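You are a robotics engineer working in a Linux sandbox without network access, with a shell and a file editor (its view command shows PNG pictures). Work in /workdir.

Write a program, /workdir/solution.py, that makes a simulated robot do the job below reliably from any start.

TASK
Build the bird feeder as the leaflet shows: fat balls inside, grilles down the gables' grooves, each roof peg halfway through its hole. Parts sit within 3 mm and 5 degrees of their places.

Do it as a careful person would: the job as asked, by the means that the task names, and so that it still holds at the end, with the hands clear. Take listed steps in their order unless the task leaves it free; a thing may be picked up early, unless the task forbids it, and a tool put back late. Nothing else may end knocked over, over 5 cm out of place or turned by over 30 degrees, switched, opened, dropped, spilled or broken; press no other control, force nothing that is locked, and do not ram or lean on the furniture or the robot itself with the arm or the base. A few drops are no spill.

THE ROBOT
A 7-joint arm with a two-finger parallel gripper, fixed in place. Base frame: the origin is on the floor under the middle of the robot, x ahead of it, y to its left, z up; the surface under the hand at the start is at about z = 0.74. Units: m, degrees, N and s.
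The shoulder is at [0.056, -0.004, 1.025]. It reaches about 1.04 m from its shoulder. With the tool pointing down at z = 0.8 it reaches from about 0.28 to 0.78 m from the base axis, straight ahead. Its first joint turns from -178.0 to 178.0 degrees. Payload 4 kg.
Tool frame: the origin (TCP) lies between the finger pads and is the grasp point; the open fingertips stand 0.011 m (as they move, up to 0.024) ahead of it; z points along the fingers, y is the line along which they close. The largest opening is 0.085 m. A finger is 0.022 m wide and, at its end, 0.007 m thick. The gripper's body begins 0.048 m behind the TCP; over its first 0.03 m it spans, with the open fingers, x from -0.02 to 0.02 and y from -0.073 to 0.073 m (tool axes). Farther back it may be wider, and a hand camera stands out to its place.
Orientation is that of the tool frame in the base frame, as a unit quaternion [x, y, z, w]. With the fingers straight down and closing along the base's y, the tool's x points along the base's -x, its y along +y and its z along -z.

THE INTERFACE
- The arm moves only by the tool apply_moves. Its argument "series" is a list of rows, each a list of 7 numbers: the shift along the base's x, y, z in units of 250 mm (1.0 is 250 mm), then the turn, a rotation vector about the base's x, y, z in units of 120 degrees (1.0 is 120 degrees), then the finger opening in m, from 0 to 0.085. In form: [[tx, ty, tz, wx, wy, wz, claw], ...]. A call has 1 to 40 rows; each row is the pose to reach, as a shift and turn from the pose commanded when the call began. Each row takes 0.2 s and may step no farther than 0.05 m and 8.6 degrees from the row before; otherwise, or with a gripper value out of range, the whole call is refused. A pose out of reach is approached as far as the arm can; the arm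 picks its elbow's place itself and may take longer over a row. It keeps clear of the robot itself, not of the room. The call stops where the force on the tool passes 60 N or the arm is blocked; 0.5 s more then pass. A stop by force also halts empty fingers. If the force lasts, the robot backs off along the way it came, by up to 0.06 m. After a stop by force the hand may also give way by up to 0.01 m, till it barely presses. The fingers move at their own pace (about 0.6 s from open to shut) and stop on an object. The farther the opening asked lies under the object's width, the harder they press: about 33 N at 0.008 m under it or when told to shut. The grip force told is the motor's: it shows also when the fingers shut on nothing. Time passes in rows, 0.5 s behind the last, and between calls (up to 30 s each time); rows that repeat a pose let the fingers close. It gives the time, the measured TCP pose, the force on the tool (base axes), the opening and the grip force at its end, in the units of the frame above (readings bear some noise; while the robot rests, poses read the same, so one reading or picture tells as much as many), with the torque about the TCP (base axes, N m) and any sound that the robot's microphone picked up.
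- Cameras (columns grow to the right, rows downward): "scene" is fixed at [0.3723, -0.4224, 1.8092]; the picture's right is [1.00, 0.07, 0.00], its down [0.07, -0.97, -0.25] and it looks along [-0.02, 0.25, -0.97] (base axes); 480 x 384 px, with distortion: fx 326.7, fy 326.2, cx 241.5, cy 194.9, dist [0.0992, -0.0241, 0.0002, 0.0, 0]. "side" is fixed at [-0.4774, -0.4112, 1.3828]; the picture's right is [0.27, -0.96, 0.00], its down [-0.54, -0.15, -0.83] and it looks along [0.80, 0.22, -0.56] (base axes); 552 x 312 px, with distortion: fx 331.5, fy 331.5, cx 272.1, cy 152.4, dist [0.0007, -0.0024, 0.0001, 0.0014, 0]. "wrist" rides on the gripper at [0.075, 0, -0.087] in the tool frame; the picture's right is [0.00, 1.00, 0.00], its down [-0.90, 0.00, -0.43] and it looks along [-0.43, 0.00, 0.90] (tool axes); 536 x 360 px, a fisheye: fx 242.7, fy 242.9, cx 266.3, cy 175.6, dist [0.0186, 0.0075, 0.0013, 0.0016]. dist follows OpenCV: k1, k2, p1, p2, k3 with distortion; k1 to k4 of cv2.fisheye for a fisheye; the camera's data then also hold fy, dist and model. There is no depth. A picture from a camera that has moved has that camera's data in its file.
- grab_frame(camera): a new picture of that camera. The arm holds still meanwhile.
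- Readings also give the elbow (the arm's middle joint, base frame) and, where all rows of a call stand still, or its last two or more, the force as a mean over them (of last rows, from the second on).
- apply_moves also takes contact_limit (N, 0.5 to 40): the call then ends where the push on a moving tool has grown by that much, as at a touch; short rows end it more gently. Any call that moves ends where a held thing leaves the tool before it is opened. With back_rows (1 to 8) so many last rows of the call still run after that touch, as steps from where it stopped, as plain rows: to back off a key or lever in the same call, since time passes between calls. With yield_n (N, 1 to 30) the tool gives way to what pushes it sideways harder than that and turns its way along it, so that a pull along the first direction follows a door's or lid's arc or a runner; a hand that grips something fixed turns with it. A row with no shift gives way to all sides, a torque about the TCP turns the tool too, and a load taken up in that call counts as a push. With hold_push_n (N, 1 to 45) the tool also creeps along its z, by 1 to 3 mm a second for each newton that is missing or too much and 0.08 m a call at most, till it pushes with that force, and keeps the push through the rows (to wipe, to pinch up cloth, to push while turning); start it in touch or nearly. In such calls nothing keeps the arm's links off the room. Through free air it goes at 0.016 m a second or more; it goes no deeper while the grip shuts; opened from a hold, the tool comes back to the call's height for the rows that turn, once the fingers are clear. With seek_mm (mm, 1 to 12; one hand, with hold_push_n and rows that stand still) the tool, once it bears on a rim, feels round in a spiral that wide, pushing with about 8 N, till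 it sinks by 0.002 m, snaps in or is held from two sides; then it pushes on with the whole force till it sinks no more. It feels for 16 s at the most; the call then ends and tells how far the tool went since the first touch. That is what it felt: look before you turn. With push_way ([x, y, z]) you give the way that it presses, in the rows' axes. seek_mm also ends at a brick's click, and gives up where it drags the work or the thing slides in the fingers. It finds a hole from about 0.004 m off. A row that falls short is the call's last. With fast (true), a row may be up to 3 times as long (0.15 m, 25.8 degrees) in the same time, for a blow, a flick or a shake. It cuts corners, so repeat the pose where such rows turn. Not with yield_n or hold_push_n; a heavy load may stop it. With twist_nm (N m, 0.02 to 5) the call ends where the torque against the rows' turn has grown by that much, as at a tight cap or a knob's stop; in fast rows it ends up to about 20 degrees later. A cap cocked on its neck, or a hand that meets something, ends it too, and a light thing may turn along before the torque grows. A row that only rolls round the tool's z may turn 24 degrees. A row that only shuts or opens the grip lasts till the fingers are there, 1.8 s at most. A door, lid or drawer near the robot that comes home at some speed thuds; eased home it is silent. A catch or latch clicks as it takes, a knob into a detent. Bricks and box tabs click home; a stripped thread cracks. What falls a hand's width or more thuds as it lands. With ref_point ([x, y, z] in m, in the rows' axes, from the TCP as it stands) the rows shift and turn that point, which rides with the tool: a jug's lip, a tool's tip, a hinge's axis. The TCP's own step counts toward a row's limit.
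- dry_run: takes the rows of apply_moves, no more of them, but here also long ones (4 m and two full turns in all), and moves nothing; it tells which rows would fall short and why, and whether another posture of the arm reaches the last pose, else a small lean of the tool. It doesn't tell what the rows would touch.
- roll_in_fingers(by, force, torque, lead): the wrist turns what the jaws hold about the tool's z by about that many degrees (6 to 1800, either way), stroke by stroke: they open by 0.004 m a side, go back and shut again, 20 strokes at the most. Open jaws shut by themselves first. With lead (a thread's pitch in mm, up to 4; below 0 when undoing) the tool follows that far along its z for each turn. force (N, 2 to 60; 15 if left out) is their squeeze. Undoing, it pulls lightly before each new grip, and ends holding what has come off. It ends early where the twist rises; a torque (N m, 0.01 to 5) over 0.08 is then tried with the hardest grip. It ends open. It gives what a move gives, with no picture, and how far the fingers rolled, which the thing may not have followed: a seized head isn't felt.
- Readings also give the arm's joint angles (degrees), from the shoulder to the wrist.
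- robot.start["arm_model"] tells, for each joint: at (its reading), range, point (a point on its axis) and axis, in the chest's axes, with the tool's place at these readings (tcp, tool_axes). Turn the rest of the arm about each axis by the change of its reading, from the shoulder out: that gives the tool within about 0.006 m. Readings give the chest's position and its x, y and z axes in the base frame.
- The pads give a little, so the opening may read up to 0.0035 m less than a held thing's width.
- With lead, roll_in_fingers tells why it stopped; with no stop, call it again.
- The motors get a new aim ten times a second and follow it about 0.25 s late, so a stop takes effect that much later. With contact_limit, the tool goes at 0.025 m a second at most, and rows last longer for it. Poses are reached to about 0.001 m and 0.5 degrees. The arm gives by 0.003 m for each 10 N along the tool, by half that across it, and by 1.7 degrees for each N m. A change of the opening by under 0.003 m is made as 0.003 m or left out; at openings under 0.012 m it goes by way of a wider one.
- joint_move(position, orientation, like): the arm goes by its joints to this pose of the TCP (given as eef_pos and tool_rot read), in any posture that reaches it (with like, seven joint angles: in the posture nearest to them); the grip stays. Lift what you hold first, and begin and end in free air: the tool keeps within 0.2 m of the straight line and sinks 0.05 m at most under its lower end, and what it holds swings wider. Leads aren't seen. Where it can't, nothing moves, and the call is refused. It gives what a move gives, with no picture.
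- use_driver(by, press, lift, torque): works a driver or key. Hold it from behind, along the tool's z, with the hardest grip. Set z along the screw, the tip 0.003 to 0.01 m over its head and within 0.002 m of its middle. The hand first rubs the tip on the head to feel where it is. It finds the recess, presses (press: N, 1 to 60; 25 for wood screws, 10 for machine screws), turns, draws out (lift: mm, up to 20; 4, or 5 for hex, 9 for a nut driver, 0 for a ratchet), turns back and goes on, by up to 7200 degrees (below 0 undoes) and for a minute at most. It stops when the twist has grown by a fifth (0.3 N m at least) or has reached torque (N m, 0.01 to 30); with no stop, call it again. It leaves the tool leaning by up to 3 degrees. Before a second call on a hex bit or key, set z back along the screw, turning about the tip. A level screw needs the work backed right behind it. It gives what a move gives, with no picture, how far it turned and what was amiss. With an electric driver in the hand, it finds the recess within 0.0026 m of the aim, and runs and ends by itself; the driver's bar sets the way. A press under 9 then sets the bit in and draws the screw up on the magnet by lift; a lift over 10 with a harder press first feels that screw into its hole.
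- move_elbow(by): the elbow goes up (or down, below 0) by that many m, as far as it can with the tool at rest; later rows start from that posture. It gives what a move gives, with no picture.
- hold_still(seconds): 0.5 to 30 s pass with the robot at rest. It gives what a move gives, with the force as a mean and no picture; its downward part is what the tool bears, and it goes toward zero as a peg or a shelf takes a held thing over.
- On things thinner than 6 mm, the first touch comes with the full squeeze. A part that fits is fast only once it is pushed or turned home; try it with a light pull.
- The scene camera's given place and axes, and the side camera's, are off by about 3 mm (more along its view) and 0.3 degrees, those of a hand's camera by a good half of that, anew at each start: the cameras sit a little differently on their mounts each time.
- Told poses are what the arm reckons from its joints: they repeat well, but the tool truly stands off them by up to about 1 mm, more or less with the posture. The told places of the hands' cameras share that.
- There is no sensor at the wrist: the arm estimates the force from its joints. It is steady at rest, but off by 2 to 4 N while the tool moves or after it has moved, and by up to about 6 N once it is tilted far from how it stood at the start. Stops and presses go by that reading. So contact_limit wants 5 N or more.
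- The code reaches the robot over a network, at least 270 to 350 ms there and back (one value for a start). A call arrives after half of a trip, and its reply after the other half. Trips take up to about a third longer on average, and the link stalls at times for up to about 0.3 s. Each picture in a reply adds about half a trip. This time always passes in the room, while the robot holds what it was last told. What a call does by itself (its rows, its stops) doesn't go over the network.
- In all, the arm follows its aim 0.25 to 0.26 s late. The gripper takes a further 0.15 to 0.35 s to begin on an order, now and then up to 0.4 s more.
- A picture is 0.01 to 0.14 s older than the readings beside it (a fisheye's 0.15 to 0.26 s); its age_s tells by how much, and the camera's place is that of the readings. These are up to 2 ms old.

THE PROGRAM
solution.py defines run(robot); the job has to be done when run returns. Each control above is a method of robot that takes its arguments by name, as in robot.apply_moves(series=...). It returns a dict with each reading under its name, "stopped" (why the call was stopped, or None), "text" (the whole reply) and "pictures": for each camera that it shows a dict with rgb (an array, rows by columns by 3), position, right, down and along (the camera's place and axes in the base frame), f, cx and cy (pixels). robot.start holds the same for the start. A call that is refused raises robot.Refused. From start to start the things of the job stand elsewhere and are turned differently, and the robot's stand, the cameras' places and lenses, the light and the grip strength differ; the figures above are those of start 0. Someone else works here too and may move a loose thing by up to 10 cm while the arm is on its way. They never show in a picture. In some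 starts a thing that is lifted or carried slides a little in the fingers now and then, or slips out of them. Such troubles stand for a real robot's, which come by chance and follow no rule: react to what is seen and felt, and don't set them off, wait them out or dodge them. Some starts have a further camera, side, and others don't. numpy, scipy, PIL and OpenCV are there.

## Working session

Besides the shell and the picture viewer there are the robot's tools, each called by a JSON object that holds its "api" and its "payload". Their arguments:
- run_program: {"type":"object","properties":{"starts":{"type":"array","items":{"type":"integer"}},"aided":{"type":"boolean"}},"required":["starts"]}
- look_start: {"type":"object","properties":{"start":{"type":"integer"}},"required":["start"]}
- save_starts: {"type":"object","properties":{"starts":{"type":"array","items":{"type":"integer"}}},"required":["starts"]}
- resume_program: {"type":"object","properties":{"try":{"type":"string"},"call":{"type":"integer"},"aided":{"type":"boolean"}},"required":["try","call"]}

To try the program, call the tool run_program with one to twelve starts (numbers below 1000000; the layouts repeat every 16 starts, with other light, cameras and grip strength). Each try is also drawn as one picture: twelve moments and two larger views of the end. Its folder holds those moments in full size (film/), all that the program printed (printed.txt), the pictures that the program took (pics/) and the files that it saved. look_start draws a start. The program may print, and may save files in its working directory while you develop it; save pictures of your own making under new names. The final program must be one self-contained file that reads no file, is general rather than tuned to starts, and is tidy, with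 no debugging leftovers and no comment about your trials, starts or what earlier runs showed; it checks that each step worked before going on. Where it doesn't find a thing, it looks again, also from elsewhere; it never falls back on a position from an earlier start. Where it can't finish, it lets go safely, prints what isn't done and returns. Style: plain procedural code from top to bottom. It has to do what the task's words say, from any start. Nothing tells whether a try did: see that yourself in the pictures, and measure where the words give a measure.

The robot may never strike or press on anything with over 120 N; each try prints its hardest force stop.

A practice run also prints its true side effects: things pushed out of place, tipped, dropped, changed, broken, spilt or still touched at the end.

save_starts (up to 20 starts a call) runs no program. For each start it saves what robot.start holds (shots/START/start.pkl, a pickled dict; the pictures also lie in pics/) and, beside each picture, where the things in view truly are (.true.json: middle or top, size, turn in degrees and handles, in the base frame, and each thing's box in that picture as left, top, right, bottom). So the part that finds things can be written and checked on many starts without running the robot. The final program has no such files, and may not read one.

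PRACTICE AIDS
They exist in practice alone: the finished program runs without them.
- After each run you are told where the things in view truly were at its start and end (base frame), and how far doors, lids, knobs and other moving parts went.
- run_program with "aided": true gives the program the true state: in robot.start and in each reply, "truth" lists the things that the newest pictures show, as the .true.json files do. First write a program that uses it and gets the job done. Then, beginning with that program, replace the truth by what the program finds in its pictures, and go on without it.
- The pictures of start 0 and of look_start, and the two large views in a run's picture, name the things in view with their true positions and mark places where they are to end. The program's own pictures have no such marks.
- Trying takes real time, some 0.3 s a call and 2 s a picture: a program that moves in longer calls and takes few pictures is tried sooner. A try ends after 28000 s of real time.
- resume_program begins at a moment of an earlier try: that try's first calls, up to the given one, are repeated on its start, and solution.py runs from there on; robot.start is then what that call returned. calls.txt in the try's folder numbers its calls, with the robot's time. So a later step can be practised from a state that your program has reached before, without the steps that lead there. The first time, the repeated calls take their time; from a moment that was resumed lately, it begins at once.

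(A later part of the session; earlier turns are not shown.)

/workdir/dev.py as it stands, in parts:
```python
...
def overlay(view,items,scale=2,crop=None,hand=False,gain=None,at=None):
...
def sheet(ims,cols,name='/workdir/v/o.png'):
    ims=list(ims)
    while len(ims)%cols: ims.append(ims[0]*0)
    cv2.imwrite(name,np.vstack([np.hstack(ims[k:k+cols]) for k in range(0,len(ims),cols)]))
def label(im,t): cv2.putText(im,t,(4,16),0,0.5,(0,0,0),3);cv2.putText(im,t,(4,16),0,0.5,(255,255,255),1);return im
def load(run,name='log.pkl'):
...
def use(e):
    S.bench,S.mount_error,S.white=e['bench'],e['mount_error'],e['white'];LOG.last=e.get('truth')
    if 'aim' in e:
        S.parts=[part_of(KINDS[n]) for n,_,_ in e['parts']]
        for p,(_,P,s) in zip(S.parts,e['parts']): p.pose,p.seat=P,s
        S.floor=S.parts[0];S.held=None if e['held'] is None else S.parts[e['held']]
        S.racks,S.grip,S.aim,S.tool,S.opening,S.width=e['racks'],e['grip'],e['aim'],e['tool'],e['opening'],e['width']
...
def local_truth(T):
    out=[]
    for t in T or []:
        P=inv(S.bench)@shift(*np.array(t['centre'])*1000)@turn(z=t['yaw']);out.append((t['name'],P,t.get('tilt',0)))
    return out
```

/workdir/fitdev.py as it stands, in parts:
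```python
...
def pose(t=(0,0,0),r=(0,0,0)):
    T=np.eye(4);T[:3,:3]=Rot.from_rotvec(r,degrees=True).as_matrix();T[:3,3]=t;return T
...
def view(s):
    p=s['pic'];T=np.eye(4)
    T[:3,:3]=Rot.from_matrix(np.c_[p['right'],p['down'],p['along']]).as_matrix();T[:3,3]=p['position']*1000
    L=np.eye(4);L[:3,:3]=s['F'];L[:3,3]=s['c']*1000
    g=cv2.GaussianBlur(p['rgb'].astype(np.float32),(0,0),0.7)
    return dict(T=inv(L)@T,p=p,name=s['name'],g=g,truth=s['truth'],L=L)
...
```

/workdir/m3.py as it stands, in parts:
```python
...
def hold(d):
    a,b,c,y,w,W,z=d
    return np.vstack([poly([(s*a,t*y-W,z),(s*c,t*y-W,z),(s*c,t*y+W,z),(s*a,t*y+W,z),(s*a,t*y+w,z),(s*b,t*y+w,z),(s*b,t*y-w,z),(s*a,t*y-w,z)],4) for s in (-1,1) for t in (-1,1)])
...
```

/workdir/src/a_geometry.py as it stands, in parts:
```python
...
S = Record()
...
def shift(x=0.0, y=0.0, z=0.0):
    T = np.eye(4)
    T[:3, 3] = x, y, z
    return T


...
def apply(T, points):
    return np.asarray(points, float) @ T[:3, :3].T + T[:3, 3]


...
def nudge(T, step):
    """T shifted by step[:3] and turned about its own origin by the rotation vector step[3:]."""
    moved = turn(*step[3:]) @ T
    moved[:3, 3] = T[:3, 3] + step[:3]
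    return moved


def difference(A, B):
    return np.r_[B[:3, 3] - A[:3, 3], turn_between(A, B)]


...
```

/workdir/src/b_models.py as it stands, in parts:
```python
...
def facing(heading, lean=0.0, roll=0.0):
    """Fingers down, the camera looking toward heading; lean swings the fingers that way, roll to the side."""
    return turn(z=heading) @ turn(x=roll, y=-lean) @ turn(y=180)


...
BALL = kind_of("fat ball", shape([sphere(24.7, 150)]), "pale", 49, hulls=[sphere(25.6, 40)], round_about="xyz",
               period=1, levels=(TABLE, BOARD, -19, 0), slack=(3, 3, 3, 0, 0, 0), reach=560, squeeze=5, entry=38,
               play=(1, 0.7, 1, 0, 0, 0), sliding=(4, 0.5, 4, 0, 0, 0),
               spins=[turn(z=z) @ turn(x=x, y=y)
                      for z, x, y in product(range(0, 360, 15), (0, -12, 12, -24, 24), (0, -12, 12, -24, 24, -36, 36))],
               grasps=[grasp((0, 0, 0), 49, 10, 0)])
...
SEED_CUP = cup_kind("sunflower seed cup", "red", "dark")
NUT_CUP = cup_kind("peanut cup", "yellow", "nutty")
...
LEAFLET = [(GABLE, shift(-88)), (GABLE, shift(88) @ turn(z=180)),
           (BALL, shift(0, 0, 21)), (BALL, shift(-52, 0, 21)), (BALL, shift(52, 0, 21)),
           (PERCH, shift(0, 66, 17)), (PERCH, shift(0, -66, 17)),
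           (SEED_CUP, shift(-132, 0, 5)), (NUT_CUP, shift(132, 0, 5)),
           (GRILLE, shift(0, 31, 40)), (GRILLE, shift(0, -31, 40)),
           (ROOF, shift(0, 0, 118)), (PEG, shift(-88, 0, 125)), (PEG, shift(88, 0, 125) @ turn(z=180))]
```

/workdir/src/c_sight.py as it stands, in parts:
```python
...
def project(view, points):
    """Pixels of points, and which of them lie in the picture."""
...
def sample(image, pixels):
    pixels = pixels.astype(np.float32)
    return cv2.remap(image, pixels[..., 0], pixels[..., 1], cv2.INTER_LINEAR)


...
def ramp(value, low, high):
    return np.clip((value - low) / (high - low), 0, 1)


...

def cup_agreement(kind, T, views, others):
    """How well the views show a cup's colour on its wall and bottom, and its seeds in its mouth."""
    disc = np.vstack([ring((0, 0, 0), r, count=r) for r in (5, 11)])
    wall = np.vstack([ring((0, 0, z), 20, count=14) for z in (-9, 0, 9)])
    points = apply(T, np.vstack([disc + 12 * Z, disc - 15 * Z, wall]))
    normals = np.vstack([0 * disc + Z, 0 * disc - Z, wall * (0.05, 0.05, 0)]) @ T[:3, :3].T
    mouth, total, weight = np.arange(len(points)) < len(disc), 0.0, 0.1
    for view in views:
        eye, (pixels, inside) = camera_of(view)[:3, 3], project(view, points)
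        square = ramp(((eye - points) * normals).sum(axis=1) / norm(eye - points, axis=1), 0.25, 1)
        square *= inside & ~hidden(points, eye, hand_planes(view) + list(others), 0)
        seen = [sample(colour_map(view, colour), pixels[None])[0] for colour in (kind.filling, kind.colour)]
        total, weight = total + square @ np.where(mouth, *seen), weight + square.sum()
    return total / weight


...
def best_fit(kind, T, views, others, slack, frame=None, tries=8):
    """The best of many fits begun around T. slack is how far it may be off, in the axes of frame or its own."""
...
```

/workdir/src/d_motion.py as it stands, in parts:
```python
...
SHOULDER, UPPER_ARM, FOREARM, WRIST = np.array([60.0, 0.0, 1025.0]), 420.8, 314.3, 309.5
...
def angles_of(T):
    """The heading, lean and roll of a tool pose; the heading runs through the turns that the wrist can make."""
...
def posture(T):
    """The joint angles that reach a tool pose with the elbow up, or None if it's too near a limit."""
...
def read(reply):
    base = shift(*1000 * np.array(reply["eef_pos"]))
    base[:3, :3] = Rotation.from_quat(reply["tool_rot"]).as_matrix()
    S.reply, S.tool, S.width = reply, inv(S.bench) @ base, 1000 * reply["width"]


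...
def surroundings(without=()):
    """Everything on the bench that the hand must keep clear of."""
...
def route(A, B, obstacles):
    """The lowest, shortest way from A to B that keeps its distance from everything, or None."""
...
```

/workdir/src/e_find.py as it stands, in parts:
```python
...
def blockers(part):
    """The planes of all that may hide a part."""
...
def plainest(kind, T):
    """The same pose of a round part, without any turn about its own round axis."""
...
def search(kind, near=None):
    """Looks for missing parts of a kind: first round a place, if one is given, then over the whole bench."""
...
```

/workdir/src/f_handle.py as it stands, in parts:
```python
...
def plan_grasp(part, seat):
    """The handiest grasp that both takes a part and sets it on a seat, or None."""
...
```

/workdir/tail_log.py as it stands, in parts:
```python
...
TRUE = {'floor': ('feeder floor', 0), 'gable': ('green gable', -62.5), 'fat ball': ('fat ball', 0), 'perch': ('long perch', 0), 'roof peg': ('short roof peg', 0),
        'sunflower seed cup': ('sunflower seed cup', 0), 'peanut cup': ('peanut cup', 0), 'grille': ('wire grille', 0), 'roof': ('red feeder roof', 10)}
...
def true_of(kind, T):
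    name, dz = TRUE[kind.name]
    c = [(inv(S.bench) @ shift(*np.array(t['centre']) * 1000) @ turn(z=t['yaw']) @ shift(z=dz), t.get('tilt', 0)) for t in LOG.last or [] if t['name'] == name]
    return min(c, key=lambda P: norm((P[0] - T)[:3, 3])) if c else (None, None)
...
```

```bash
cd /workdir; sed -n '/^\[34[0-9]\//,/^\[39[0-9]\//p' runs/016_start209/log.txt | grep -v "candidate\|\]  gable\|loose" | cut -c1-190 | head -24; echo; grep -h " grip " runs/016*/log.txt | awk '{print}' | python -c "
import sys,re
n=0
for l in sys.stdin:
    m=re.search(r'vs truth \[(.*?)\]',l)
    n+=1
print(n)"; cat > slides.py <<'E'
"""truth-based slides: the held part's true middle in the tool frame, per picture"""
exec(open('dev.py').read())
for d in sorted(glob.glob(f'/workdir/runs/{sys.argv[1]}')):
    E=[]
    with open(d+'/log.pkl','rb') as f:
        while True:
            try: E.append(pickle.load(f))
            except EOFError: break
    prev=None
    for i,e in enumerate(E):
        if e['held'] is None: prev=None; continue
        use(e);k=S.held.kind;P,t=true_of(k,S.tool@S.grip)
        if P is None: continue
        name,dz=TRUE[k.name];mid=P[:3,3]-dz*Z
        rel=apply(inv(S.tool),mid);est=apply(S.grip,-dz*Z)
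        ref=est if prev is None else prev
        if norm(rel-ref)>3.5: print(d[-8:],i,e['call'],k.name,'first' if prev is None else 'later',(rel-ref).round(1),'tilt',t)
        prev=rel
E
python slides.py '016*'
```

```text
[342/93] located grille [-1.19 27.76 39.21 0.05 -0.04 0.2] 0.67 0.81 vs truth [-1.6 -0.7 -0.8] yaw 0 tilt 0
[342/93] site [-0.19 -0.2 -0.05 0. -0. 0.02] 0.58
[342/93] FITTED grille 1.4 0.2 TRUE [0.4 28.4 40.] yaw -0 tilt 0 floor [0.4 -2.7 0.]
[342/93] ===== grille [0. -31. 40.] call 342 real 929 cpu 89 clock 663.3
[346/95] located grille [-274.06 -93.31 15.21 0.01 0.  -0.3] 0.67 0.66 vs truth [-0.7 -1. -0.8] yaw -0 tilt 0
[346/95] plan 3.6 [359.7 -0.  0.01] 20
[348/96] last look [0.48 -0.25 0.21 0.02 -0.04 0.08] 0.69 vs truth [-0.2 -1.3 -0.6] yaw -0 tilt 0
[351/96] gripped 4.0 19.8 [-0.26 -0.48 -0.14 0.01 0.21 0.05]
[353/96]  !! stopped in row 6: the held thing left the tool; the commanded pose is now the measured one [] [1.4, 0.1, 0.9]
[353/96] TROUBLE stopped in row 6: the held thing left the tool; the commanded pose is now the measured one
[362/99] found grille [-270.48 -89.13 16.97 0.03 -1.44 177.82] vs truth [-4.9 1.1 -12.] yaw 180 tilt 10
[366/101] located grille [-266.9 -91.22 21.45 0.01 0.03 178.41] 0.51 0.67 vs truth [-1.3 -1. -7.5] yaw -180 tilt 10
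[366/101] plan 3.6 [358.41 -0.01 -0.02] 20
[369/102] last look [-0.61 0.43 -0.06 0.01 -0.02 -0.64] 0.78 vs truth [-1.9 -0.6 -7.6] yaw 180 tilt 10
[372/102] gripped 3.6 19.5 [-0.73 0.26 -0.15 -0.01 -0.01 -0.27]
[376/103] grip [0.43 0.06 -0.03 0.03 0.41 0.15] 0.51 [0.47 0.07 -0.38 0.1 0.66 0.14] 0.52 vs truth [2.2 -0.9 -8.] yaw -180 tilt 10
[378/104] grip [0.24 -0.03 -0.12 0.01 0.34 0.18] 0.47 [1.22 0.12 -0.32 -0.17 1.56 0.12] 0.5 vs truth [1.5 -0.6 -7.9] yaw -180 tilt 9
[378/104] site [0.06 0.46 0.04 0. 0. -0.05] 0.61
[383/104]  lined [-1.05 -0.18 112.21] [0.03 -0.13 0.23]
[386/105] grip [0.21 -0.03 -0.05 0.03 0.46 0.17] 0.62 [0.51 -0.09 -0.01 0.09 0.73 0.21] 0.63 vs truth [1.7 -0.1 -8.2] yaw 180 tilt 10
[389/105] put 0 -3.61 [0.13 0.35 -3.48] [0.08 0.27 0.14] [-2.4, -1.5, 6.0] False False

386
start209 102 376 grille first [-1.8 -0.9 -7.8] tilt 10
start209 110 409 roof first [-0.5  0.5  8.9] tilt 0
start210 40 135 fat ball first [-2.5 -0.5  2.6] tilt 18
start212 27 123 gable later [3.5 0.4 0.4] tilt 3
start216 57 250 perch first [ 3.5  0.8 -2.5] tilt 0
start218 49 206 fat ball first [-6.5 -0.4  3.1] tilt 163
start218 104 421 grille first [ 0.8  0.3 -3.9] tilt 0
start223 96 322 grille first [ 0.2 -0.4  7.5] tilt 0
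start223 111 471 grille later [-4.3  0.2 -6.2] tilt 8
start223 114 513 grille later [5.6 0.9 5.3] tilt 12
start223 116 524 grille later [3.5 0.8 2.5] tilt 27
start223 120 549 grille later [3.3 0.4 1.8] tilt 42
start223 121 553 grille later [ 7.2 -0.7 -0.3] tilt 52
start223 128 644 grille first [-12.6   0.3  -6.5] tilt 169
start223 131 661 grille later [ -3.6  -1.6 -39.9] tilt 133
```

```bash
cd /workdir; sed -n '/^\[31[0-9]\//,/^\[48[0-9]\//p' runs/016_start223/log.txt | grep -v "candidate\|\]  gable\|loose\|lined" | cut -c1-170 | head -34; echo;  sed -n '/^\[40[5-9]\//,/^\[43[0-9]\//p' runs/016_start209/log.txt | grep -v "candidate\|\]  gable\|loose\|lined" | cut -c1-170 | head -12; echo; sed -n '/^\[39[5-9]\//,/^\[42[0-9]\//p' runs/016_start214/log.txt | grep -v "candidate\|\]  gable\|lined" | cut -c1-170 | head -14
```

```text
[314/95] located grille [-272.85 -35.88 22.11 -0.  -0.  0.12] 0.47 0.62 vs truth [-0.5 1. 6.1] yaw -0 tilt 0
[314/95] plan 3.6 [180.12 -0.  0.] 20
[316/96] last look [-0.01 -0.03 -0.07 0.07 0.04 0.04] 0.69 vs truth [-0.5 1. 6.] yaw -0 tilt 0
[319/96] gripped 4.0 27.3 [-0.44 0.16 -1.92 0.17 -0. 0.14]
[322/97] grip [0.37 0.03 0.3 -0.03 -0.51 -0.03] 0.78 [0.25 0.05 0.48 0.08 -0.46 -0.03] 0.79 vs truth [-0. -0.3 7.1] yaw -0 tilt 0
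[324/98] grip [0.3 0.03 0.2 0.01 -0.71 -0.03] 0.77 [0.13 -0.08 0.59 -0.01 -0.51 0.06] 0.78 vs truth [-0.4 0.3 7.8] yaw -0 tilt 0
[324/98] site [-0.22 0.84 0.16 -0. -0. 0.01] 0.57
[328/99] grip [0.12 0.12 0.09 -0.06 -0.82 -0.04] 0.74 [-0.35 0.07 0.21 -0.13 -1.13 0.01] 0.76 vs truth [-0.1 1. 8.] yaw -0 tilt 1
[330/99] put 0 7.78 [0.34 1.06 7.92] [0.12 0.28 -0.12] [-2.2, 0.5, 6.7] False False
[340/100] grip [0.36 0.07 0.18 0.05 -0.76 -0.04] 0.74 [-7.37 0.26 -4.2 -0.1 -10.17 -0.03] 0.78 vs truth [-0.3 0.6 7.2] yaw -0 tilt 0
[342/100] put 1 7.93 [-0.23 0.65 8.02] [-0.04 0.18 0.05] [-0.4, 1.5, 1.3] False False
[352/101] grip [0.05 0.03 0.05 0.05 -1.11 -0.03] 0.75 [-7.2 0.04 -4.69 -0.01 -10.16 0.08] 0.78 vs truth [0.2 0.8 6.8] yaw -0 tilt 0
[355/101] put 2 7.78 [0.06 0.47 7.78] [-0.22 -0. 0.05] [0.7, 1.0, 0.4] False False
[358/101] put 3 112.33 [-1.79 -1.16 115.57] [-0.17 5.89 0.19] [0.8, 1.8, -0.6] True False
[367/102] grip [-0.07 0.06 0.05 -0.05 -1.22 0.02] 0.74 [-7.05 -0.01 -4.82 0.02 -10.36 0.16] 0.77 vs truth [0.3 0.2 7.] yaw -0 tilt 1
[370/102] put 4 7.64 [0.29 0.87 7.59] [0.22 -0.09 0.14] [-0.9, 2.0, 0.2] False False
[373/103] grip [-0.4 0.13 -0.27 -0.1 -1.7 0.03] 0.81 [-0.47 0.16 0.2 -0.26 -1.54 0.04] 0.82 vs truth [-0.3 0.4 6.9] yaw 0 tilt 0
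[373/103] site [-0.35 0.79 0.11 -0. -0. 0.04] 0.56
[377/104] grip [-0.11 0.07 0.05 -0.01 -1.3 0.01] 0.74 [-7.05 0.21 -4.64 -0.12 -10.23 -0.] 0.77 vs truth [0.6 0.5 6.3] yaw -0 tilt 1
[380/104] put 5 7.84 [-0.01 0.98 7.89] [0.15 0.1 -0.13] [0.1, 1.0, 1.2] False False
[388/104] put 6 95.82 [1. 0.71 97.56] [-0.24 3.36 -0.22] [-1.2, 0.4, 3.2] True False
[397/105] grip [0.62 0.08 0.35 -0.02 -0.94 -0.03] 0.65 [-12.6 0.24 0.4 -0.14 -0.32 0.08] 0.74 vs truth [2.4 0.1 5.4] yaw 0 tilt 1
[400/105] put 7 7.53 [0.81 0.72 7.21] [-0.04 -0.68 -0.07] [-0.4, -1.2, 0.0] False False
[410/106] grip [0.19 0.05 0.11 0.03 -1.3 -0.02] 0.74 [-6.93 0.16 -4.16 -0.16 -9.7 0.1] 0.77 vs truth [1.2 0.7 5.9] yaw 0 tilt 1
[412/106] put 8 7.3 [0.13 0.2 7.02] [0.12 -0.62 0.08] [-1.0, 1.0, 1.5] False False
[418/107] grip [0.1 0.05 0.05 0.01 -1.34 -0.01] 0.74 [-7.06 0.11 -4.27 -0.11 -9.72 0.12] 0.78 vs truth [0.1 0.4 6.8] yaw 0 tilt 0
[421/107] put 9 7.47 [0.96 -0.03 7.34] [-0.08 -0.28 0.07] [1.0, -0.2, 1.3] False False
[425/108] grip [-0.54 0.07 -0.25 -0.03 -1.81 0.01] 0.79 [-0.63 0.29 0.73 -0.13 -1.9 -0.12] 0.8 vs truth [0.2 0.6 7.] yaw 0 tilt 0
[425/108] site [-0.22 0.77 0.09 -0. -0. 0.01] 0.58
[433/109] grip [-0.16 0.06 0.13 0.09 -1.32 -0.03] 0.75 [-0.87 0.05 -0.11 -0.07 -2.02 0.03] 0.76 vs truth [0. -0.2 6.4] yaw 0 tilt 1
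[435/109] put 10 7.43 [-0.23 0.72 7.35] [-0.07 -0.17 0.04] [-2.2, -0.7, 5.9] False False
[440/109] put 11 104.59 [-0.48 0.25 107.68] [0.04 5.66 -0.38] [-1.0, 0.8, -0.1] True False
[449/110] grip [-0.08 0.01 -0.02 0.07 -1.6 -0.02] 0.74 [-6.92 -0.07 -4.4 0.11 -9.61 0.17] 0.77 vs truth [1.2 0.2 6.] yaw 0 tilt 1
[452/110] put 12 7.19 [0.63 0.21 7.07] [-0.03 -0.26 0.09] [-0.2, 1.7, 1.9] False False

[405/110] gripped 18.2 23.2 [0.33 0.1 0.09 0.06 -0.03 0.11]
[409/111] grip [0.37 -0.22 2.42 0.04 -3.86 0.18] 0.34 [0.07 -0.06 9.79 -0.1 -0.36 0.06] 0.61 vs truth [-0.6 -0.8 6.6] yaw -0 tilt 0
[411/112] grip [0.02 -0.06 -0.26 0.02 -0.13 0.1] 0.63 [0.03 -0.06 -0.28 0.03 -0.14 0.1] 0.63 vs truth [0.7 -1. -0.2] yaw -0 tilt 0
[414/113] grip [-0.1 -0.02 -0.45 -0. -0.18 0.11] 0.64 [-0.09 -0.06 -0.52 -0.01 -0.21 0.13] 0.64 vs truth [0.4 -1.1 0.7] yaw -0 tilt 0
[416/113] put 0 0.74 [-0.14 0.33 0.74] [0.07 -0.09 0.03] [0.1, 0.1, 0.6] False False
[423/115] located roof [0.5 -3.17 117.38 0.04 -0.04 -0.09] 0.63 0.6 vs truth [0.1 -0.5 -0.6] yaw 180 tilt 0
[423/115] site [-0.07 0.06 -0. -0. 0. -0.04] 0.27
[423/115] TROUBLE the floor has moved
[428/117] located roof [0.38 -3.3 117.28 0.03 -0.03 -0.19] 0.63 0.66 vs truth [0. -0.6 -0.7] yaw 180 tilt 0
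[428/117] site [-0.22 0.12 0. -0. 0. -0.07] 0.29
[428/117] TROUBLE the floor has moved

[395/106] grip [0.18 -0.07 -0.27 -0.09 0.01 -0.] 0.59 [0.2 -0.14 -0.32 -0.16 -0.02 0.03] 0.59 vs truth [0.5 -0.7 0.2] yaw -0 tilt 0
[402/107] grip [0.15 -0.04 -0.35 -0.05 -0.05 -0.] 0.6 [0.16 -0.15 -0.4 -0.13 -0.07 0.05] 0.61 vs truth [0.2 -1.1 0.9] yaw -0 tilt 0
[404/107] put 0 0.81 [-0.05 -0.22 0.81] [0.02 -0.02 -0.08] [0.4, -0.4, 1.5] False False
[411/109]  loose [-0.03 -2.58 117.69 0.23 0.07 179.88] 0.63 plain 0.63
[411/109] located roof [-0.24 -2.61 117.74 0.03 -0.07 -0.08] 0.63 0.61 vs truth [0.8 -0.8 -0.3] yaw 180 tilt 0
[411/109] site [0.13 2.37 0.04 0. -0. -0.01] 0.23
[411/109] TROUBLE the floor has moved
[416/111]  loose [-0.32 -2.26 117.85 0.02 0.15 -0.11] 0.63 plain 0.63
[416/111] located roof [-0.51 -2.25 117.86 0.03 -0.07 -0.11] 0.63 0.66 vs truth [0.6 -0.4 -0.1] yaw 180 tilt 0
[416/111] site [-0.06 0.33 -0.01 -0. -0. -0.09] 0.25
[416/111] TROUBLE the floor has moved
[421/113]  loose [-0.27 -2.54 117.58 -0.05 0.22 -0.1] 0.63 plain 0.63
```

```bash
cd /workdir; cat > moves.py <<'E'
"""things that jumped while not held"""
exec(open('dev.py').read())
for d in sorted(glob.glob(f'/workdir/runs/{sys.argv[1]}')):
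    E=[]
    with open(d+'/log.pkl','rb') as f:
        while True:
            try: E.append(pickle.load(f))
            except EOFError: break
    seen={};names=set()
    for i,e in enumerate(E):
        S.bench=E[-1]['bench']
        for n,P,t in local_truth(e['truth']):
            p=P[:3,3];old=seen.setdefault(n,[])
            if not any(norm(p-q)<5 for q in old):
                if i>13 and p[2]<60 and not (abs(p[0])<160 and abs(p[1])<80 and 'floor' not in n): print(d[-8:],i,e['call'],n,p.round(),'tilt',t,'known',len(old))
                old.append(p)
    if len(sys.argv)>2: print(d[-8:],{n:v[0].round().tolist() for n,v in seen.items() if not any(n==x[0] for x in TRUE.values())})
E
python moves.py '016*' 1 | cut -c1-420
```

```text
start209 96 358 wire grille [-266.  -90.   29.] tilt 10 known 6
start209 {'joinery board': [0.0, -58.0, -17.0], 'pepper shaker': [455.0, -168.0, -7.0], 'boiled egg': [456.0, -78.0, -4.0], 'small honey pot': [456.0, 17.0, -10.0]}
start210 48 161 green butter pot [ 544. -195.  -22.] tilt 0 known 0
start210 {'joinery board': [-2.0, -58.0, -17.0], 'pepper shaker': [457.0, -166.0, -7.0], 'boiled egg': [454.0, -76.0, -4.0], 'small honey pot': [453.0, 19.0, -10.0], 'green butter pot': [544.0, -195.0, -22.0]}
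start211 46 150 green butter pot [ 547. -196.  -22.] tilt 0 known 0
start211 {'joinery board': [2.0, -57.0, -17.0], 'pepper shaker': [458.0, -166.0, -7.0], 'boiled egg': [457.0, -76.0, -4.0], 'small honey pot': [457.0, 19.0, -10.0], 'green butter pot': [547.0, -196.0, -22.0]}
start212 {'joinery board': [-1.0, -58.0, -17.0], 'pepper shaker': [456.0, -170.0, -7.0], 'boiled egg': [454.0, -79.0, -4.0], 'small honey pot': [455.0, 16.0, -10.0]}
start213 38 154 wooden egg rest [457. -76. -27.] tilt 0 known 0
start213 {'joinery board': [2.0, -56.0, -17.0], 'pepper shaker': [457.0, -166.0, -7.0], 'boiled egg': [457.0, -76.0, -4.0], 'small honey pot': [457.0, 19.0, -10.0], 'wooden egg rest': [457.0, -76.0, -27.0], 'bird feeder leaflet': [114.0, 233.0, 97.0]}
start214 45 172 green butter pot [ 544. -196.  -22.] tilt 0 known 0
start214 {'joinery board': [-1.0, -56.0, -17.0], 'pepper shaker': [454.0, -165.0, -7.0], 'boiled egg': [454.0, -76.0, -4.0], 'small honey pot': [454.0, 19.0, -10.0], 'green butter pot': [544.0, -196.0, -22.0], 'bird feeder leaflet': [89.0, 234.0, 97.0]}
start215 {'joinery board': [-1.0, -59.0, -17.0], 'pepper shaker': [455.0, -168.0, -7.0], 'boiled egg': [454.0, -78.0, -4.0], 'small honey pot': [455.0, 17.0, -10.0]}
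start216 {'joinery board': [-0.0, -54.0, -17.0], 'pepper shaker': [455.0, -164.0, -7.0], 'boiled egg': [455.0, -74.0, -4.0], 'small honey pot': [454.0, 21.0, -10.0], 'bird feeder leaflet': [104.0, 239.0, 97.0]}
start217 45 154 green butter pot [ 545. -194.  -22.] tilt 0 known 0
start217 {'joinery board': [0.0, -53.0, -17.0], 'pepper shaker': [455.0, -164.0, -7.0], 'boiled egg': [455.0, -74.0, -4.0], 'small honey pot': [455.0, 21.0, -10.0], 'green butter pot': [545.0, -194.0, -22.0], 'bird feeder leaflet': [68.0, 230.0, 97.0]}
start218 46 195 green butter pot [ 545. -192.  -22.] tilt 0 known 0
start218 {'joinery board': [-0.0, -54.0, -17.0], 'pepper shaker': [455.0, -163.0, -7.0], 'boiled egg': [455.0, -73.0, -4.0], 'small honey pot': [454.0, 22.0, -10.0], 'green butter pot': [545.0, -192.0, -22.0], 'bird feeder leaflet': [31.0, 253.0, 97.0]}
start219 48 161 green butter pot [ 545. -191.  -22.] tilt 0 known 0
start219 106 385 red feeder roof [282. -36.   4.] tilt 0 known 1
start219 {'joinery board': [-0.0, -53.0, -17.0], 'pepper shaker': [455.0, -161.0, -7.0], 'boiled egg': [455.0, -71.0, -4.0], 'small honey pot': [455.0, 24.0, -10.0], 'green butter pot': [545.0, -191.0, -22.0], 'bird feeder leaflet': [70.0, 243.0, 97.0]}
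start223 46 147 green butter pot [ 547. -193.  -22.] tilt 0 known 0
start223 125 633 wire grille [-277.  -37.   31.] tilt 169 known 15
start223 {'joinery board': [1.0, -55.0, -17.0], 'bird feeder leaflet': [156.0, 246.0, 97.0], 'pepper shaker': [457.0, -163.0, -7.0], 'boiled egg': [457.0, -74.0, -4.0], 'wooden egg rest': [457.0, -74.0, -27.0], 'small honey pot': [456.0, 21.0, -10.0], 'green butter pot': [547.0, -193.0, -22.0]}
```

```bash
cd /workdir; cat > t8.py <<'E'
exec(open('dev.py').read())
def busy(view):
    g=cv2.GaussianBlur(np.log(view.rgb+10),(0,0),1.0)
    m=np.sqrt((cv2.Sobel(g,-1,1,0)**2+cv2.Sobel(g,-1,0,1)**2).sum(axis=2))/8
    return m
ims=[]
for r,idx in (('016_start210',(47,48)),('016_start212',(46,47)),('016_start214',(44,45))):
    L=load(r)
    for i in idx:
        use(L[i]);v=L[i]['view'];b=[p for p in S.parts if p.kind is BALL and p.seat is None][0]
        im=overlay(v,[],1,crop=(400,300),at=b.pose[:3,3]);c=project(v,b.pose[None,:3,3])[0][0]
        m=cv2.getRectSubPix(np.clip(busy(v)*2500,0,255).astype(np.uint8),(400,300),tuple(map(float,c.round())))
        ims+=[label(im,r[-3:]+' '+str(i)),cv2.cvtColor(m,cv2.COLOR_GRAY2BGR)]
sheet(ims,4)
E
python t8.py
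```

```text
(no output)
```

View /workdir/v/o.png

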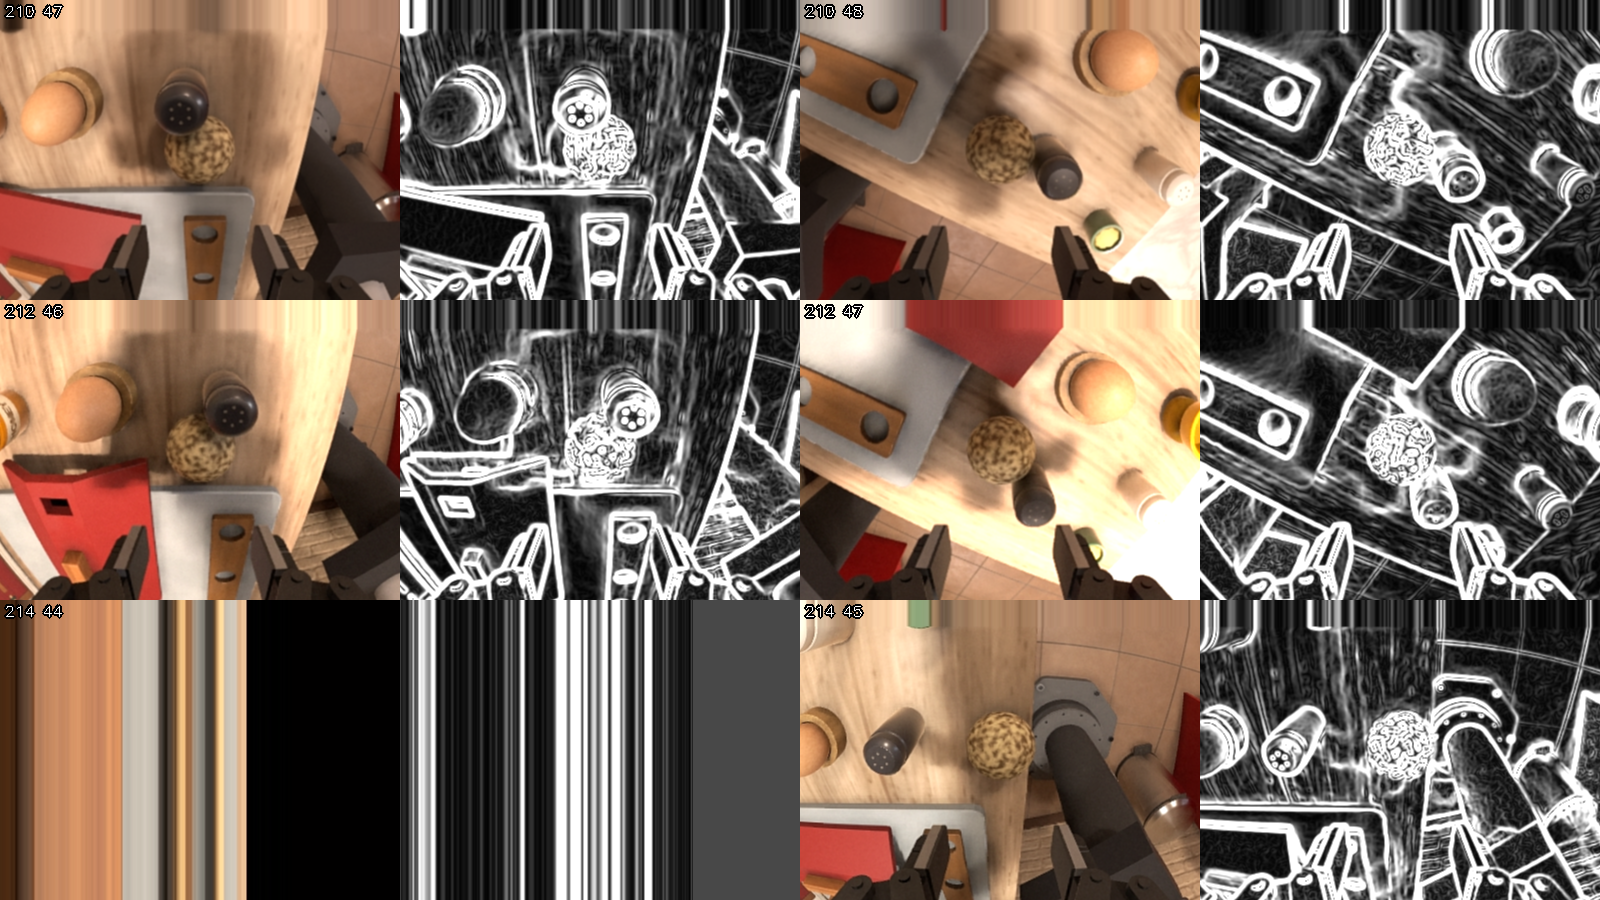

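```bash
cd /workdir; python - <<'E'
s=open('src/c_sight.py').read()
s=s.replace('''def cup_agreement(''','''def clutter(views, points):
    """How far all views show outlines at some points, from 0 to 1: a sign that an unknown thing stands there."""
    seen = []
    for view in views:
        if "busy" not in view.maps:
            tone = cv2.GaussianBlur(np.log(view.rgb + 10), (0, 0), 1.0)
            slope = norm(np.dstack([cv2.Sobel(tone, -1, 1, 0), cv2.Sobel(tone, -1, 0, 1)]), axis=2) / 8
            view.maps["busy"] = cv2.GaussianBlur(cv2.dilate(ramp(slope, 0.06, 0.16), np.ones((9, 9))), (0, 0), 4)
        seen.append(sample(view.maps["busy"], project(view, points)[0][None])[0])
    return np.min(seen, axis=0).mean()


def cup_agreement(''')
open('src/c_sight.py','w').write(s)
E
cat > t8.py <<'E'
exec(open('dev.py').read())
P=np.array(list(product((-14,0,14),(-50,-40,40,50),(-25,-10,5))),float)
for d in sorted(glob.glob('runs/016*')):
    L=load(d[5:])
    for i in range(14,len(L)-1):
        use(L[i]);use(L[i+1])
        bs=[p for p in S.parts if p.kind is BALL and p.seat is None and p.pose is not None and p.pose[0,3]>375]
        if not bs or sum(p.kind is BALL and p.seat is not None for p in S.parts)<2 or L[i]['tool'][0,3]<300: continue
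        b=bs[0];V=[L[i]['view'],L[i+1]['view']]
        D=[(P_[:2,3],{'pep':16,'boi':25,'sma':22}[n[:3]]) for n,P_,t in local_truth(L[i]['truth']) if n[:3] in('pep','boi','sma')]
        row=[]
        for h in range(0,180,15):
            T=b.pose@facing(h);f=apply(T,np.array(list(product((-11,0,11),(-46,-33,33,46),(0,)))))
            row.append((h,clutter(V,apply(T,P)),min(norm(f[:,:2]-c,axis=1).min()-r for c,r in D)))
        print(d[-3:],b.pose[:3,3].round(),' '.join(f'{c:.2f}/{g:.0f}' for h,c,g in row));break
E
python t8.py
```

```text
210 [ 419. -176.  -12.] 0.05/20 0.14/27 0.15/19 0.15/10 0.18/1 0.29/-8 0.46/-11 0.56/-10 0.43/-11 0.27/-7 0.10/2 0.03/11
211 [ 420. -177.  -10.] 0.05/19 0.12/27 0.15/20 0.15/12 0.18/3 0.29/-6 0.45/-11 0.57/-9 0.44/-10 0.30/-8 0.13/1 0.05/10
212 [ 419. -153.  -10.] 0.21/12 0.29/5 0.45/-4 0.47/-10 0.49/-9 0.39/-9 0.32/-9 0.28/-1 0.21/8 0.20/10 0.14/11 0.11/9
214 [ 443. -241.   -9.] 0.02/14 0.05/15 0.07/23 0.07/35 0.14/45 0.09/54 0.15/52 0.12/43 0.10/33 0.09/22 0.02/14 0.01/14
217 [ 407. -231.  -11.] 0.02/26 0.08/37 0.18/48 0.18/57 0.23/59 0.14/50 0.08/40 0.07/29 0.04/21 0.05/19 0.02/20 0.01/20
218 [ 450. -241.  -11.] 0.01/17 0.02/16 0.02/22 0.02/32 0.02/43 0.02/52 0.07/57 0.05/48 0.05/39 0.01/27 0.00/18 0.00/15
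219 [ 377. -238.  -13.] 0.02/58 0.06/69 0.08/79 0.17/88 0.18/79 0.11/68 0.16/58 0.09/50 0.09/47 0.06/48 0.01/47 0.01/50
```

```bash
cd /workdir; sed -n '/^\[29[0-9]\//,/^\[31[0-9]\//p' runs/016_start213/log.txt | grep -v "candidate\|\]  gable\|lined" | cut -c1-190 | head -14; echo;  sed -n '/^\[24[0-9]\//,/^\[26[0-9]\//p' runs/016_start217/log.txt | grep -v "candidate\|\]  gable\|lined" | cut -c1-190 | head -14; grep -n "candidate.*cup" runs/016_start217/log.txt | cut -c1-130 | head -20
```

```text
[296/78]  loose [-131.26 -0.81 5.05 -0.1  0.44 0.37] 0.76 plain 0.76
[296/78] located sunflower seed cup [-131.16 -0.76 5.07 0.18 0.01 -0.03] 0.76 0.72 vs truth [-0.9 0.1 0.1] yaw -35 tilt 0
[296/78] site [-0.4 0.02 0.03 0. -0.01 0.19] 0.66
[296/78] FITTED sunflower seed cup 0.6 0.0 TRUE [-130.3 -0.9 5.] yaw 35 tilt 0 floor [1.7 -1. 0.]
[296/78] ===== peanut cup [132. 0. 5.] call 296 real 860 cpu 83 clock 586.7
[300/80]  loose [-222.07 -259.42 -16.98 88.03 3.98 5.67] 0.63 plain 0.6
[300/80] located peanut cup [-222.11 -259.04 -16.96 89.89 5.2  5.2] 0.6 0.52 vs truth [-0.6 -0.2 -1.] yaw 175 tilt 91
[300/80] plan 51.0 [459.55 51.78 -6.91] 56
[301/80]  !! stopped in row 15: the arm was blocked (hand on something outside); the commanded pose is now the measured one [] [-1.4, 0.7, -0.9]
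[301/80] TROUBLE stopped in row 15: the arm was blocked (hand on something outside); the commanded pose is now the measured one
[306/82]  loose [-222.17 -259.71 -16.73 87.43 4.56 4.79] 0.64 plain 0.62
[306/82] located peanut cup [-222.19 -259.16 -16.7 89.9  4.75 4.75] 0.62 0.77 vs truth [-0.7 -0.3 -0.7] yaw 174 tilt 91
[306/82] plan 50.9 [458.98 51.78 -6.91] 56
[306/82] TROUBLE no free way

[241/69] grip [0.03 -0.02 -0.77 0. 0.47 0.13] 0.5 [7.04 -0.14 -6.11 -0.03 -1.47 0.25] 0.54 vs truth [0.3 0.5 -1.1] yaw -180 tilt 1
[242/69] put 0 -0.25 [-0.1 -0.31 -0.25] [0.25 0.1 0.08] [0.1, 0.3, 1.9] False False
[249/71]  loose [0.68 -63.85 18.18 -0.02 0.01 -179.85] 0.74 plain 0.77
[249/71] located perch [-0.49 -63.97 17.17 0.07 0.04 0.16] 0.77 0.78 vs truth [0.3 0.4 0.2] yaw 0 tilt 0
[249/71] site [-0.15 0.37 0.03 0. -0. 0.01] 0.57
[249/71] FITTED perch 1.0 0.2 TRUE [-0.8 -64.4 17.] yaw -0 tilt 0 floor [0.3 1.6 0.]
[249/71] ===== sunflower seed cup [-132. 0. 5.] call 249 real 771 cpu 83 clock 505.0
[253/73]  loose [-368.62 -232.63 -14.27 33.74 -17.14 -5.61] 0.5 plain 0.25
[253/73] located sunflower seed cup [-368.62 -232.63 -14.27 33.74 -17.14 -5.61] 0.5 0.53 vs truth [-0.5 -0.8 -0.3] yaw -8 tilt 35
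[253/73] plan 27.1 [235.33 -12.67 -3.48] 56
[254/73]  !! stopped in row 12: the arm was blocked (hand on something outside); the commanded pose is now the measured one [] [-0.4, -1.9, 2.6]
[254/73] TROUBLE stopped in row 12: the arm was blocked (hand on something outside); the commanded pose is now the measured one
[259/75]  loose [-368.75 -232.28 -13.72 34.86 -16.55 -4.83] 0.51 plain 0.26
[259/75] located sunflower seed cup [-368.75 -232.28 -13.72 34.86 -16.55 -4.83] 0.51 0.59 vs truth [-0.7 -0.5 0.3] yaw -8 tilt 35
99:[27/13]  candidate sunflower seed cup [-368.14 -233.64 -16.05 36.92 23.16 -104.72] 0.78 0.61 0.0
100:[27/13]  candidate sunflower seed cup [-367.64 -233.03 -15.01 38.99 11.51 -76.07] 0.54 0.62 0.0
101:[27/13]  candidate sunflower seed cup [128.61 127.44 28.07 -33.5 61.67 111.94] 0.51 0.45 0.0
102:[27/13]  candidate sunflower seed cup [140.76 132.55 20.22 -56.85 -16.43 -29.95] 0.47 0.47 0.0
103:[27/13]  candidate sunflower seed cup [206.29 135.1 21.16 -8.09 96.  7.72] 0.46 0.34 0.0
104:[27/13]  candidate sunflower seed cup [-368.45 -233.59 -16.2 35.57 -10.86 -12.78] 0.4 0.61 0.0
105:[27/13]  candidate sunflower seed cup [182.41 148.89 -3.93 64.37 120.13 -56.1] 0.38 0.43 0.0
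107:[27/13]  candidate peanut cup [-49.55 -238.87 -14.66 28.73 1.61 5.21] 0.64 0.61 0.0
108:[27/13]  candidate peanut cup [-49.59 -237.82 -12.08 22.74 20.76 -72.35] 0.36 0.61 0.0
109:[27/13]  candidate peanut cup [-48.36 -233.2 -3.49 29.82 9.63 -36.27] 0.33 0.46 0.0
110:[27/13]  candidate peanut cup [-49.65 -238.96 -14.8 -79.72 141.09 39.19] 0.27 0.45 0.0
111:[27/13]  candidate peanut cup [-49.7 -238.96 -14.36 15.52 29.76 -110.61] 0.23 0.61 0.0
112:[27/13]  candidate peanut cup [-49.59 -238.7 -14.34 10.51 34.3 -123.6] 0.22 0.61 0.0
113:[27/13]  candidate peanut cup [-49.72 -238.61 -14.45 -153.38 -5.29 -4.97] 0.17 0.41 0.0
```

View /workdir/runs/016_start217/film.png

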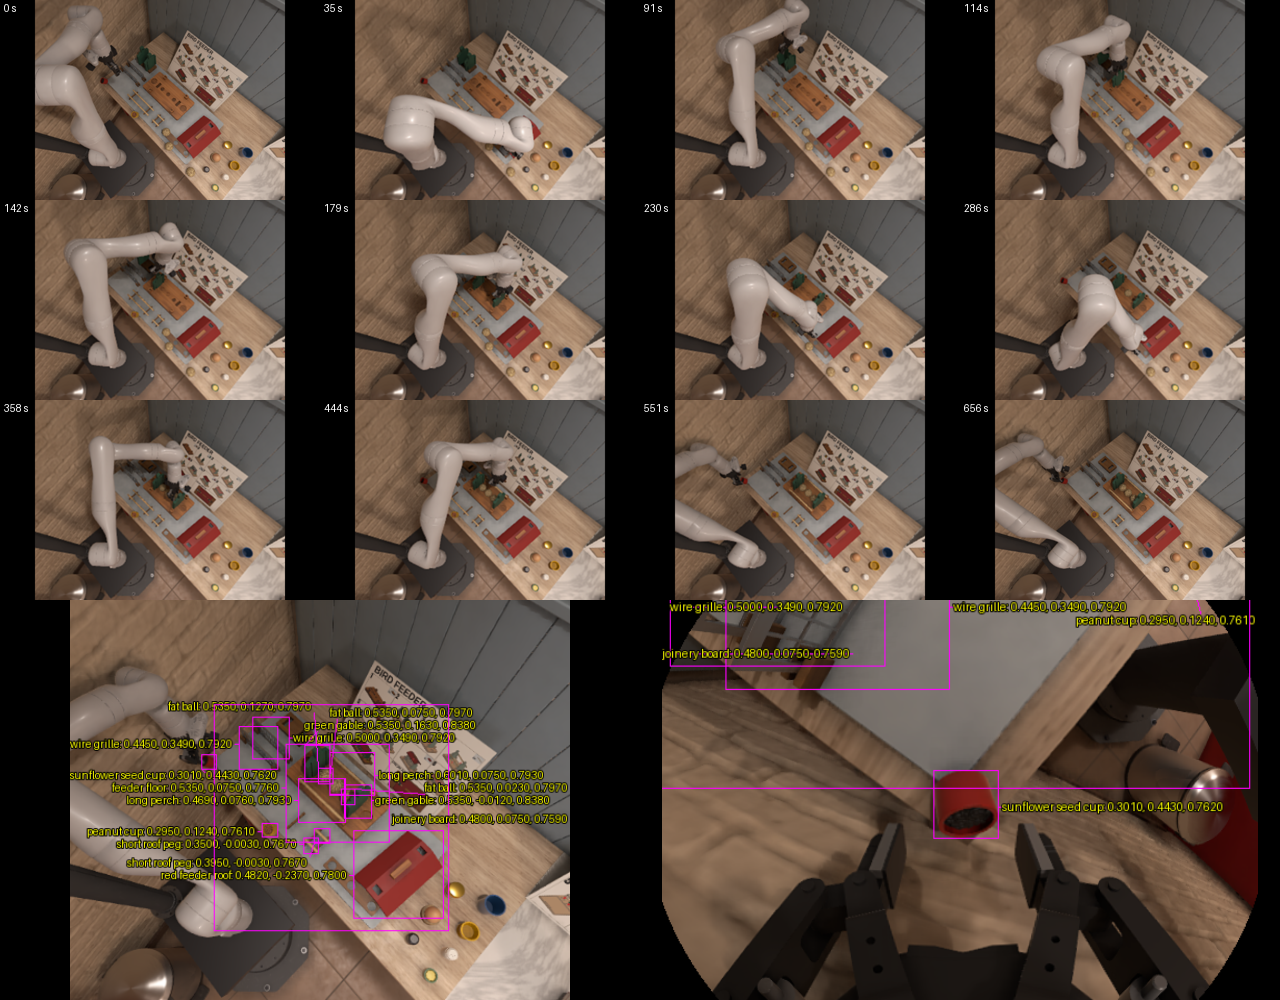

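```bash
cd /workdir; cat > t9.py <<'E'
exec(open('dev.py').read())
for r,i,kind in (('016_start217',72,SEED_CUP),('016_start217',74,SEED_CUP),('016_start213',79,NUT_CUP)):
    L=load(r);use(L[i]);S.reply={};S.floor_measured=L[i]['floor_measured'];V=[L[i-1]['view'],L[i]['view']]
    part=[p for p in S.parts if p.kind is kind][0]
    part.pose=plainest(kind,best_fit(kind,part.pose,V,blockers(part),kind.slack)[0])
    seat=[s for k,s in LEAFLET if k is kind][0]
    plan=plan_grasp(part,seat);T=part.pose@plan.spin@plan.hold@shift(z=-45)
    path=route(S.aim,T,surroundings());print(r,'base',apply(inv(S.bench),SHOULDER).round(),len(path))
    steps=[S.aim]
    for t in path:
        st,way=steps[-1],difference(steps[-1],t);n=int(max(1,np.ceil(norm(way[:3])/40),np.ceil(norm(way[3:])/8)));steps+=[nudge(st,way*k/n) for k in range(1,n+1)]
    for k,P in enumerate(steps):
        if k>7 and k<19: print(k,P[:3,3].round(),angles_of(P).round(),'wrist',(P[:3,3]-WRIST*P[:3,2]).round(),'cam',apply(P,(75,0,-100)).round(),np.round(posture(P) or [0]))
E
python t9.py; ls runs/016_start213/film
```

```text
016_start217 base [  75. -474.  249.] 10
8 [-368. -253.   54.] [258.  -7.  -2.] wrist [-364. -291.  361.] cam [-351. -193.  162.] [ 68.  37.   0.  98.   9.  42. -86.]
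9 [-370. -252.   52.] [252.  -8.  -3.] wrist [-371. -299.  358.] cam [-347. -197.  162.] [ 69.  38.   0.  98.  12.  42. -95.]
10 [-372. -252.   51.] [247. -10.  -3.] wrist [-379. -307.  356.] cam [-345. -202.  162.] [  70.   38.    0.   97.   15.   43. -104.]
11 [-374. -251.   50.] [241. -12.  -3.] wrist [-389. -313.  353.] cam [-343. -207.  163.] [  71.   39.    0.   95.   17.   45. -112.]
12 [-376. -250.   49.] [235. -13.  -4.] wrist [-401. -319.  349.] cam [-342. -213.  163.] [  72.   41.    0.   93.   18.   48. -119.]
13 [-376. -250.   49.] [235. -13.  -4.] wrist [-401. -319.  349.] cam [-342. -213.  163.] [  72.   41.    0.   93.   18.   48. -119.]
016_start217 base [  75. -474.  249.] 7
8 [-377. -246.   54.] [221.  -6.  -3.] wrist [-389. -280.  361.] cam [-324. -208.  161.] [  67.   40.    0.   92.    9.   48. -122.]
9 [-376. -247.   52.] [226.  -8.  -4.] wrist [-392. -294.  358.] cam [-330. -209.  162.] [  69.   40.    0.   93.   12.   48. -122.]
10 [-376. -249.   51.] [231. -11.  -4.] wrist [-395. -308.  354.] cam [-335. -211.  163.] [  71.   40.    0.   94.   16.   47. -121.]
11 [-375. -251.   49.] [236. -13.  -5.] wrist [-395. -323.  349.] cam [-340. -214.  163.] [  72.   40.    0.   95.   20.   46. -120.]
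016_start213 base [  76. -376.  249.] 19
8 [-212. -293.   66.] [350.  19.  -2.] wrist [-309. -264.  359.] cam [-313. -271.  137.] [ 74.  31.   0. 113.  -0.  56.   6.]
9 [-213. -294.   67.] [356.  21.  -2.] wrist [-321. -274.  356.] cam [-317. -283.  134.] [ 76.  32.   0. 111.   2.  58.   9.]
10 [-213. -295.   65.] [363.  23.  -3.] wrist [-332. -287.  351.] cam [-321. -296.  129.] [ 78.  33.   0. 110.   4.  60.  12.]
11 [-213. -297.   63.] [369.  25.  -3.] wrist [-343. -303.  345.] cam [-322. -310.  123.] [ 80.  34.   0. 109.   6.  61.  15.]
12 [-214. -298.   62.] [376.  26.  -3.] wrist [-351. -320.  338.] cam [-322. -325.  118.] [ 83.  36.   0. 108.   8.  62.  18.]
13 [-214. -299.   60.] [383.  28.  -3.] wrist [-357. -340.  332.] cam [-321. -339.  112.] [ 85.  37.   0. 108.  11.  63.  20.]
14 [-215. -300.   58.] [390.  30.  -4.] wrist [-360. -361.  325.] cam [-317. -353.  106.] [ 88.  38.   0. 107.  14.  64.  22.]
15 [-215. -301.   56.] [397.  32.  -4.] wrist [-360. -384.  317.] cam [-312. -367.  101.] [ 91.  38.   0. 108.  17.  64.  24.]
16 [-216. -303.   55.] [403.  34.  -4.] wrist [-357. -406.  310.] cam [-305. -380.   95.] [ 94.  39.   0. 108.  20.  64.  26.]
17 [-216. -304.   51.] [410.  36.  -5.] wrist [-351. -427.  301.] cam [-298. -391.   88.] [ 97.  40.   0. 109.  23.  63.  27.]
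18 [-217. -305.   47.] [416.  38.  -5.] wrist [-343. -447.  291.] cam [-289. -401.   80.] [100.  41.   0. 111.  26.  62.  27.]
00_0s.png
01_36s.png
02_92s.png
03_118s.png
04_148s.png
05_186s.png
06_250s.png
07_313s.png
08_392s.png
09_488s.png
10_608s.png
11_725s.png
```

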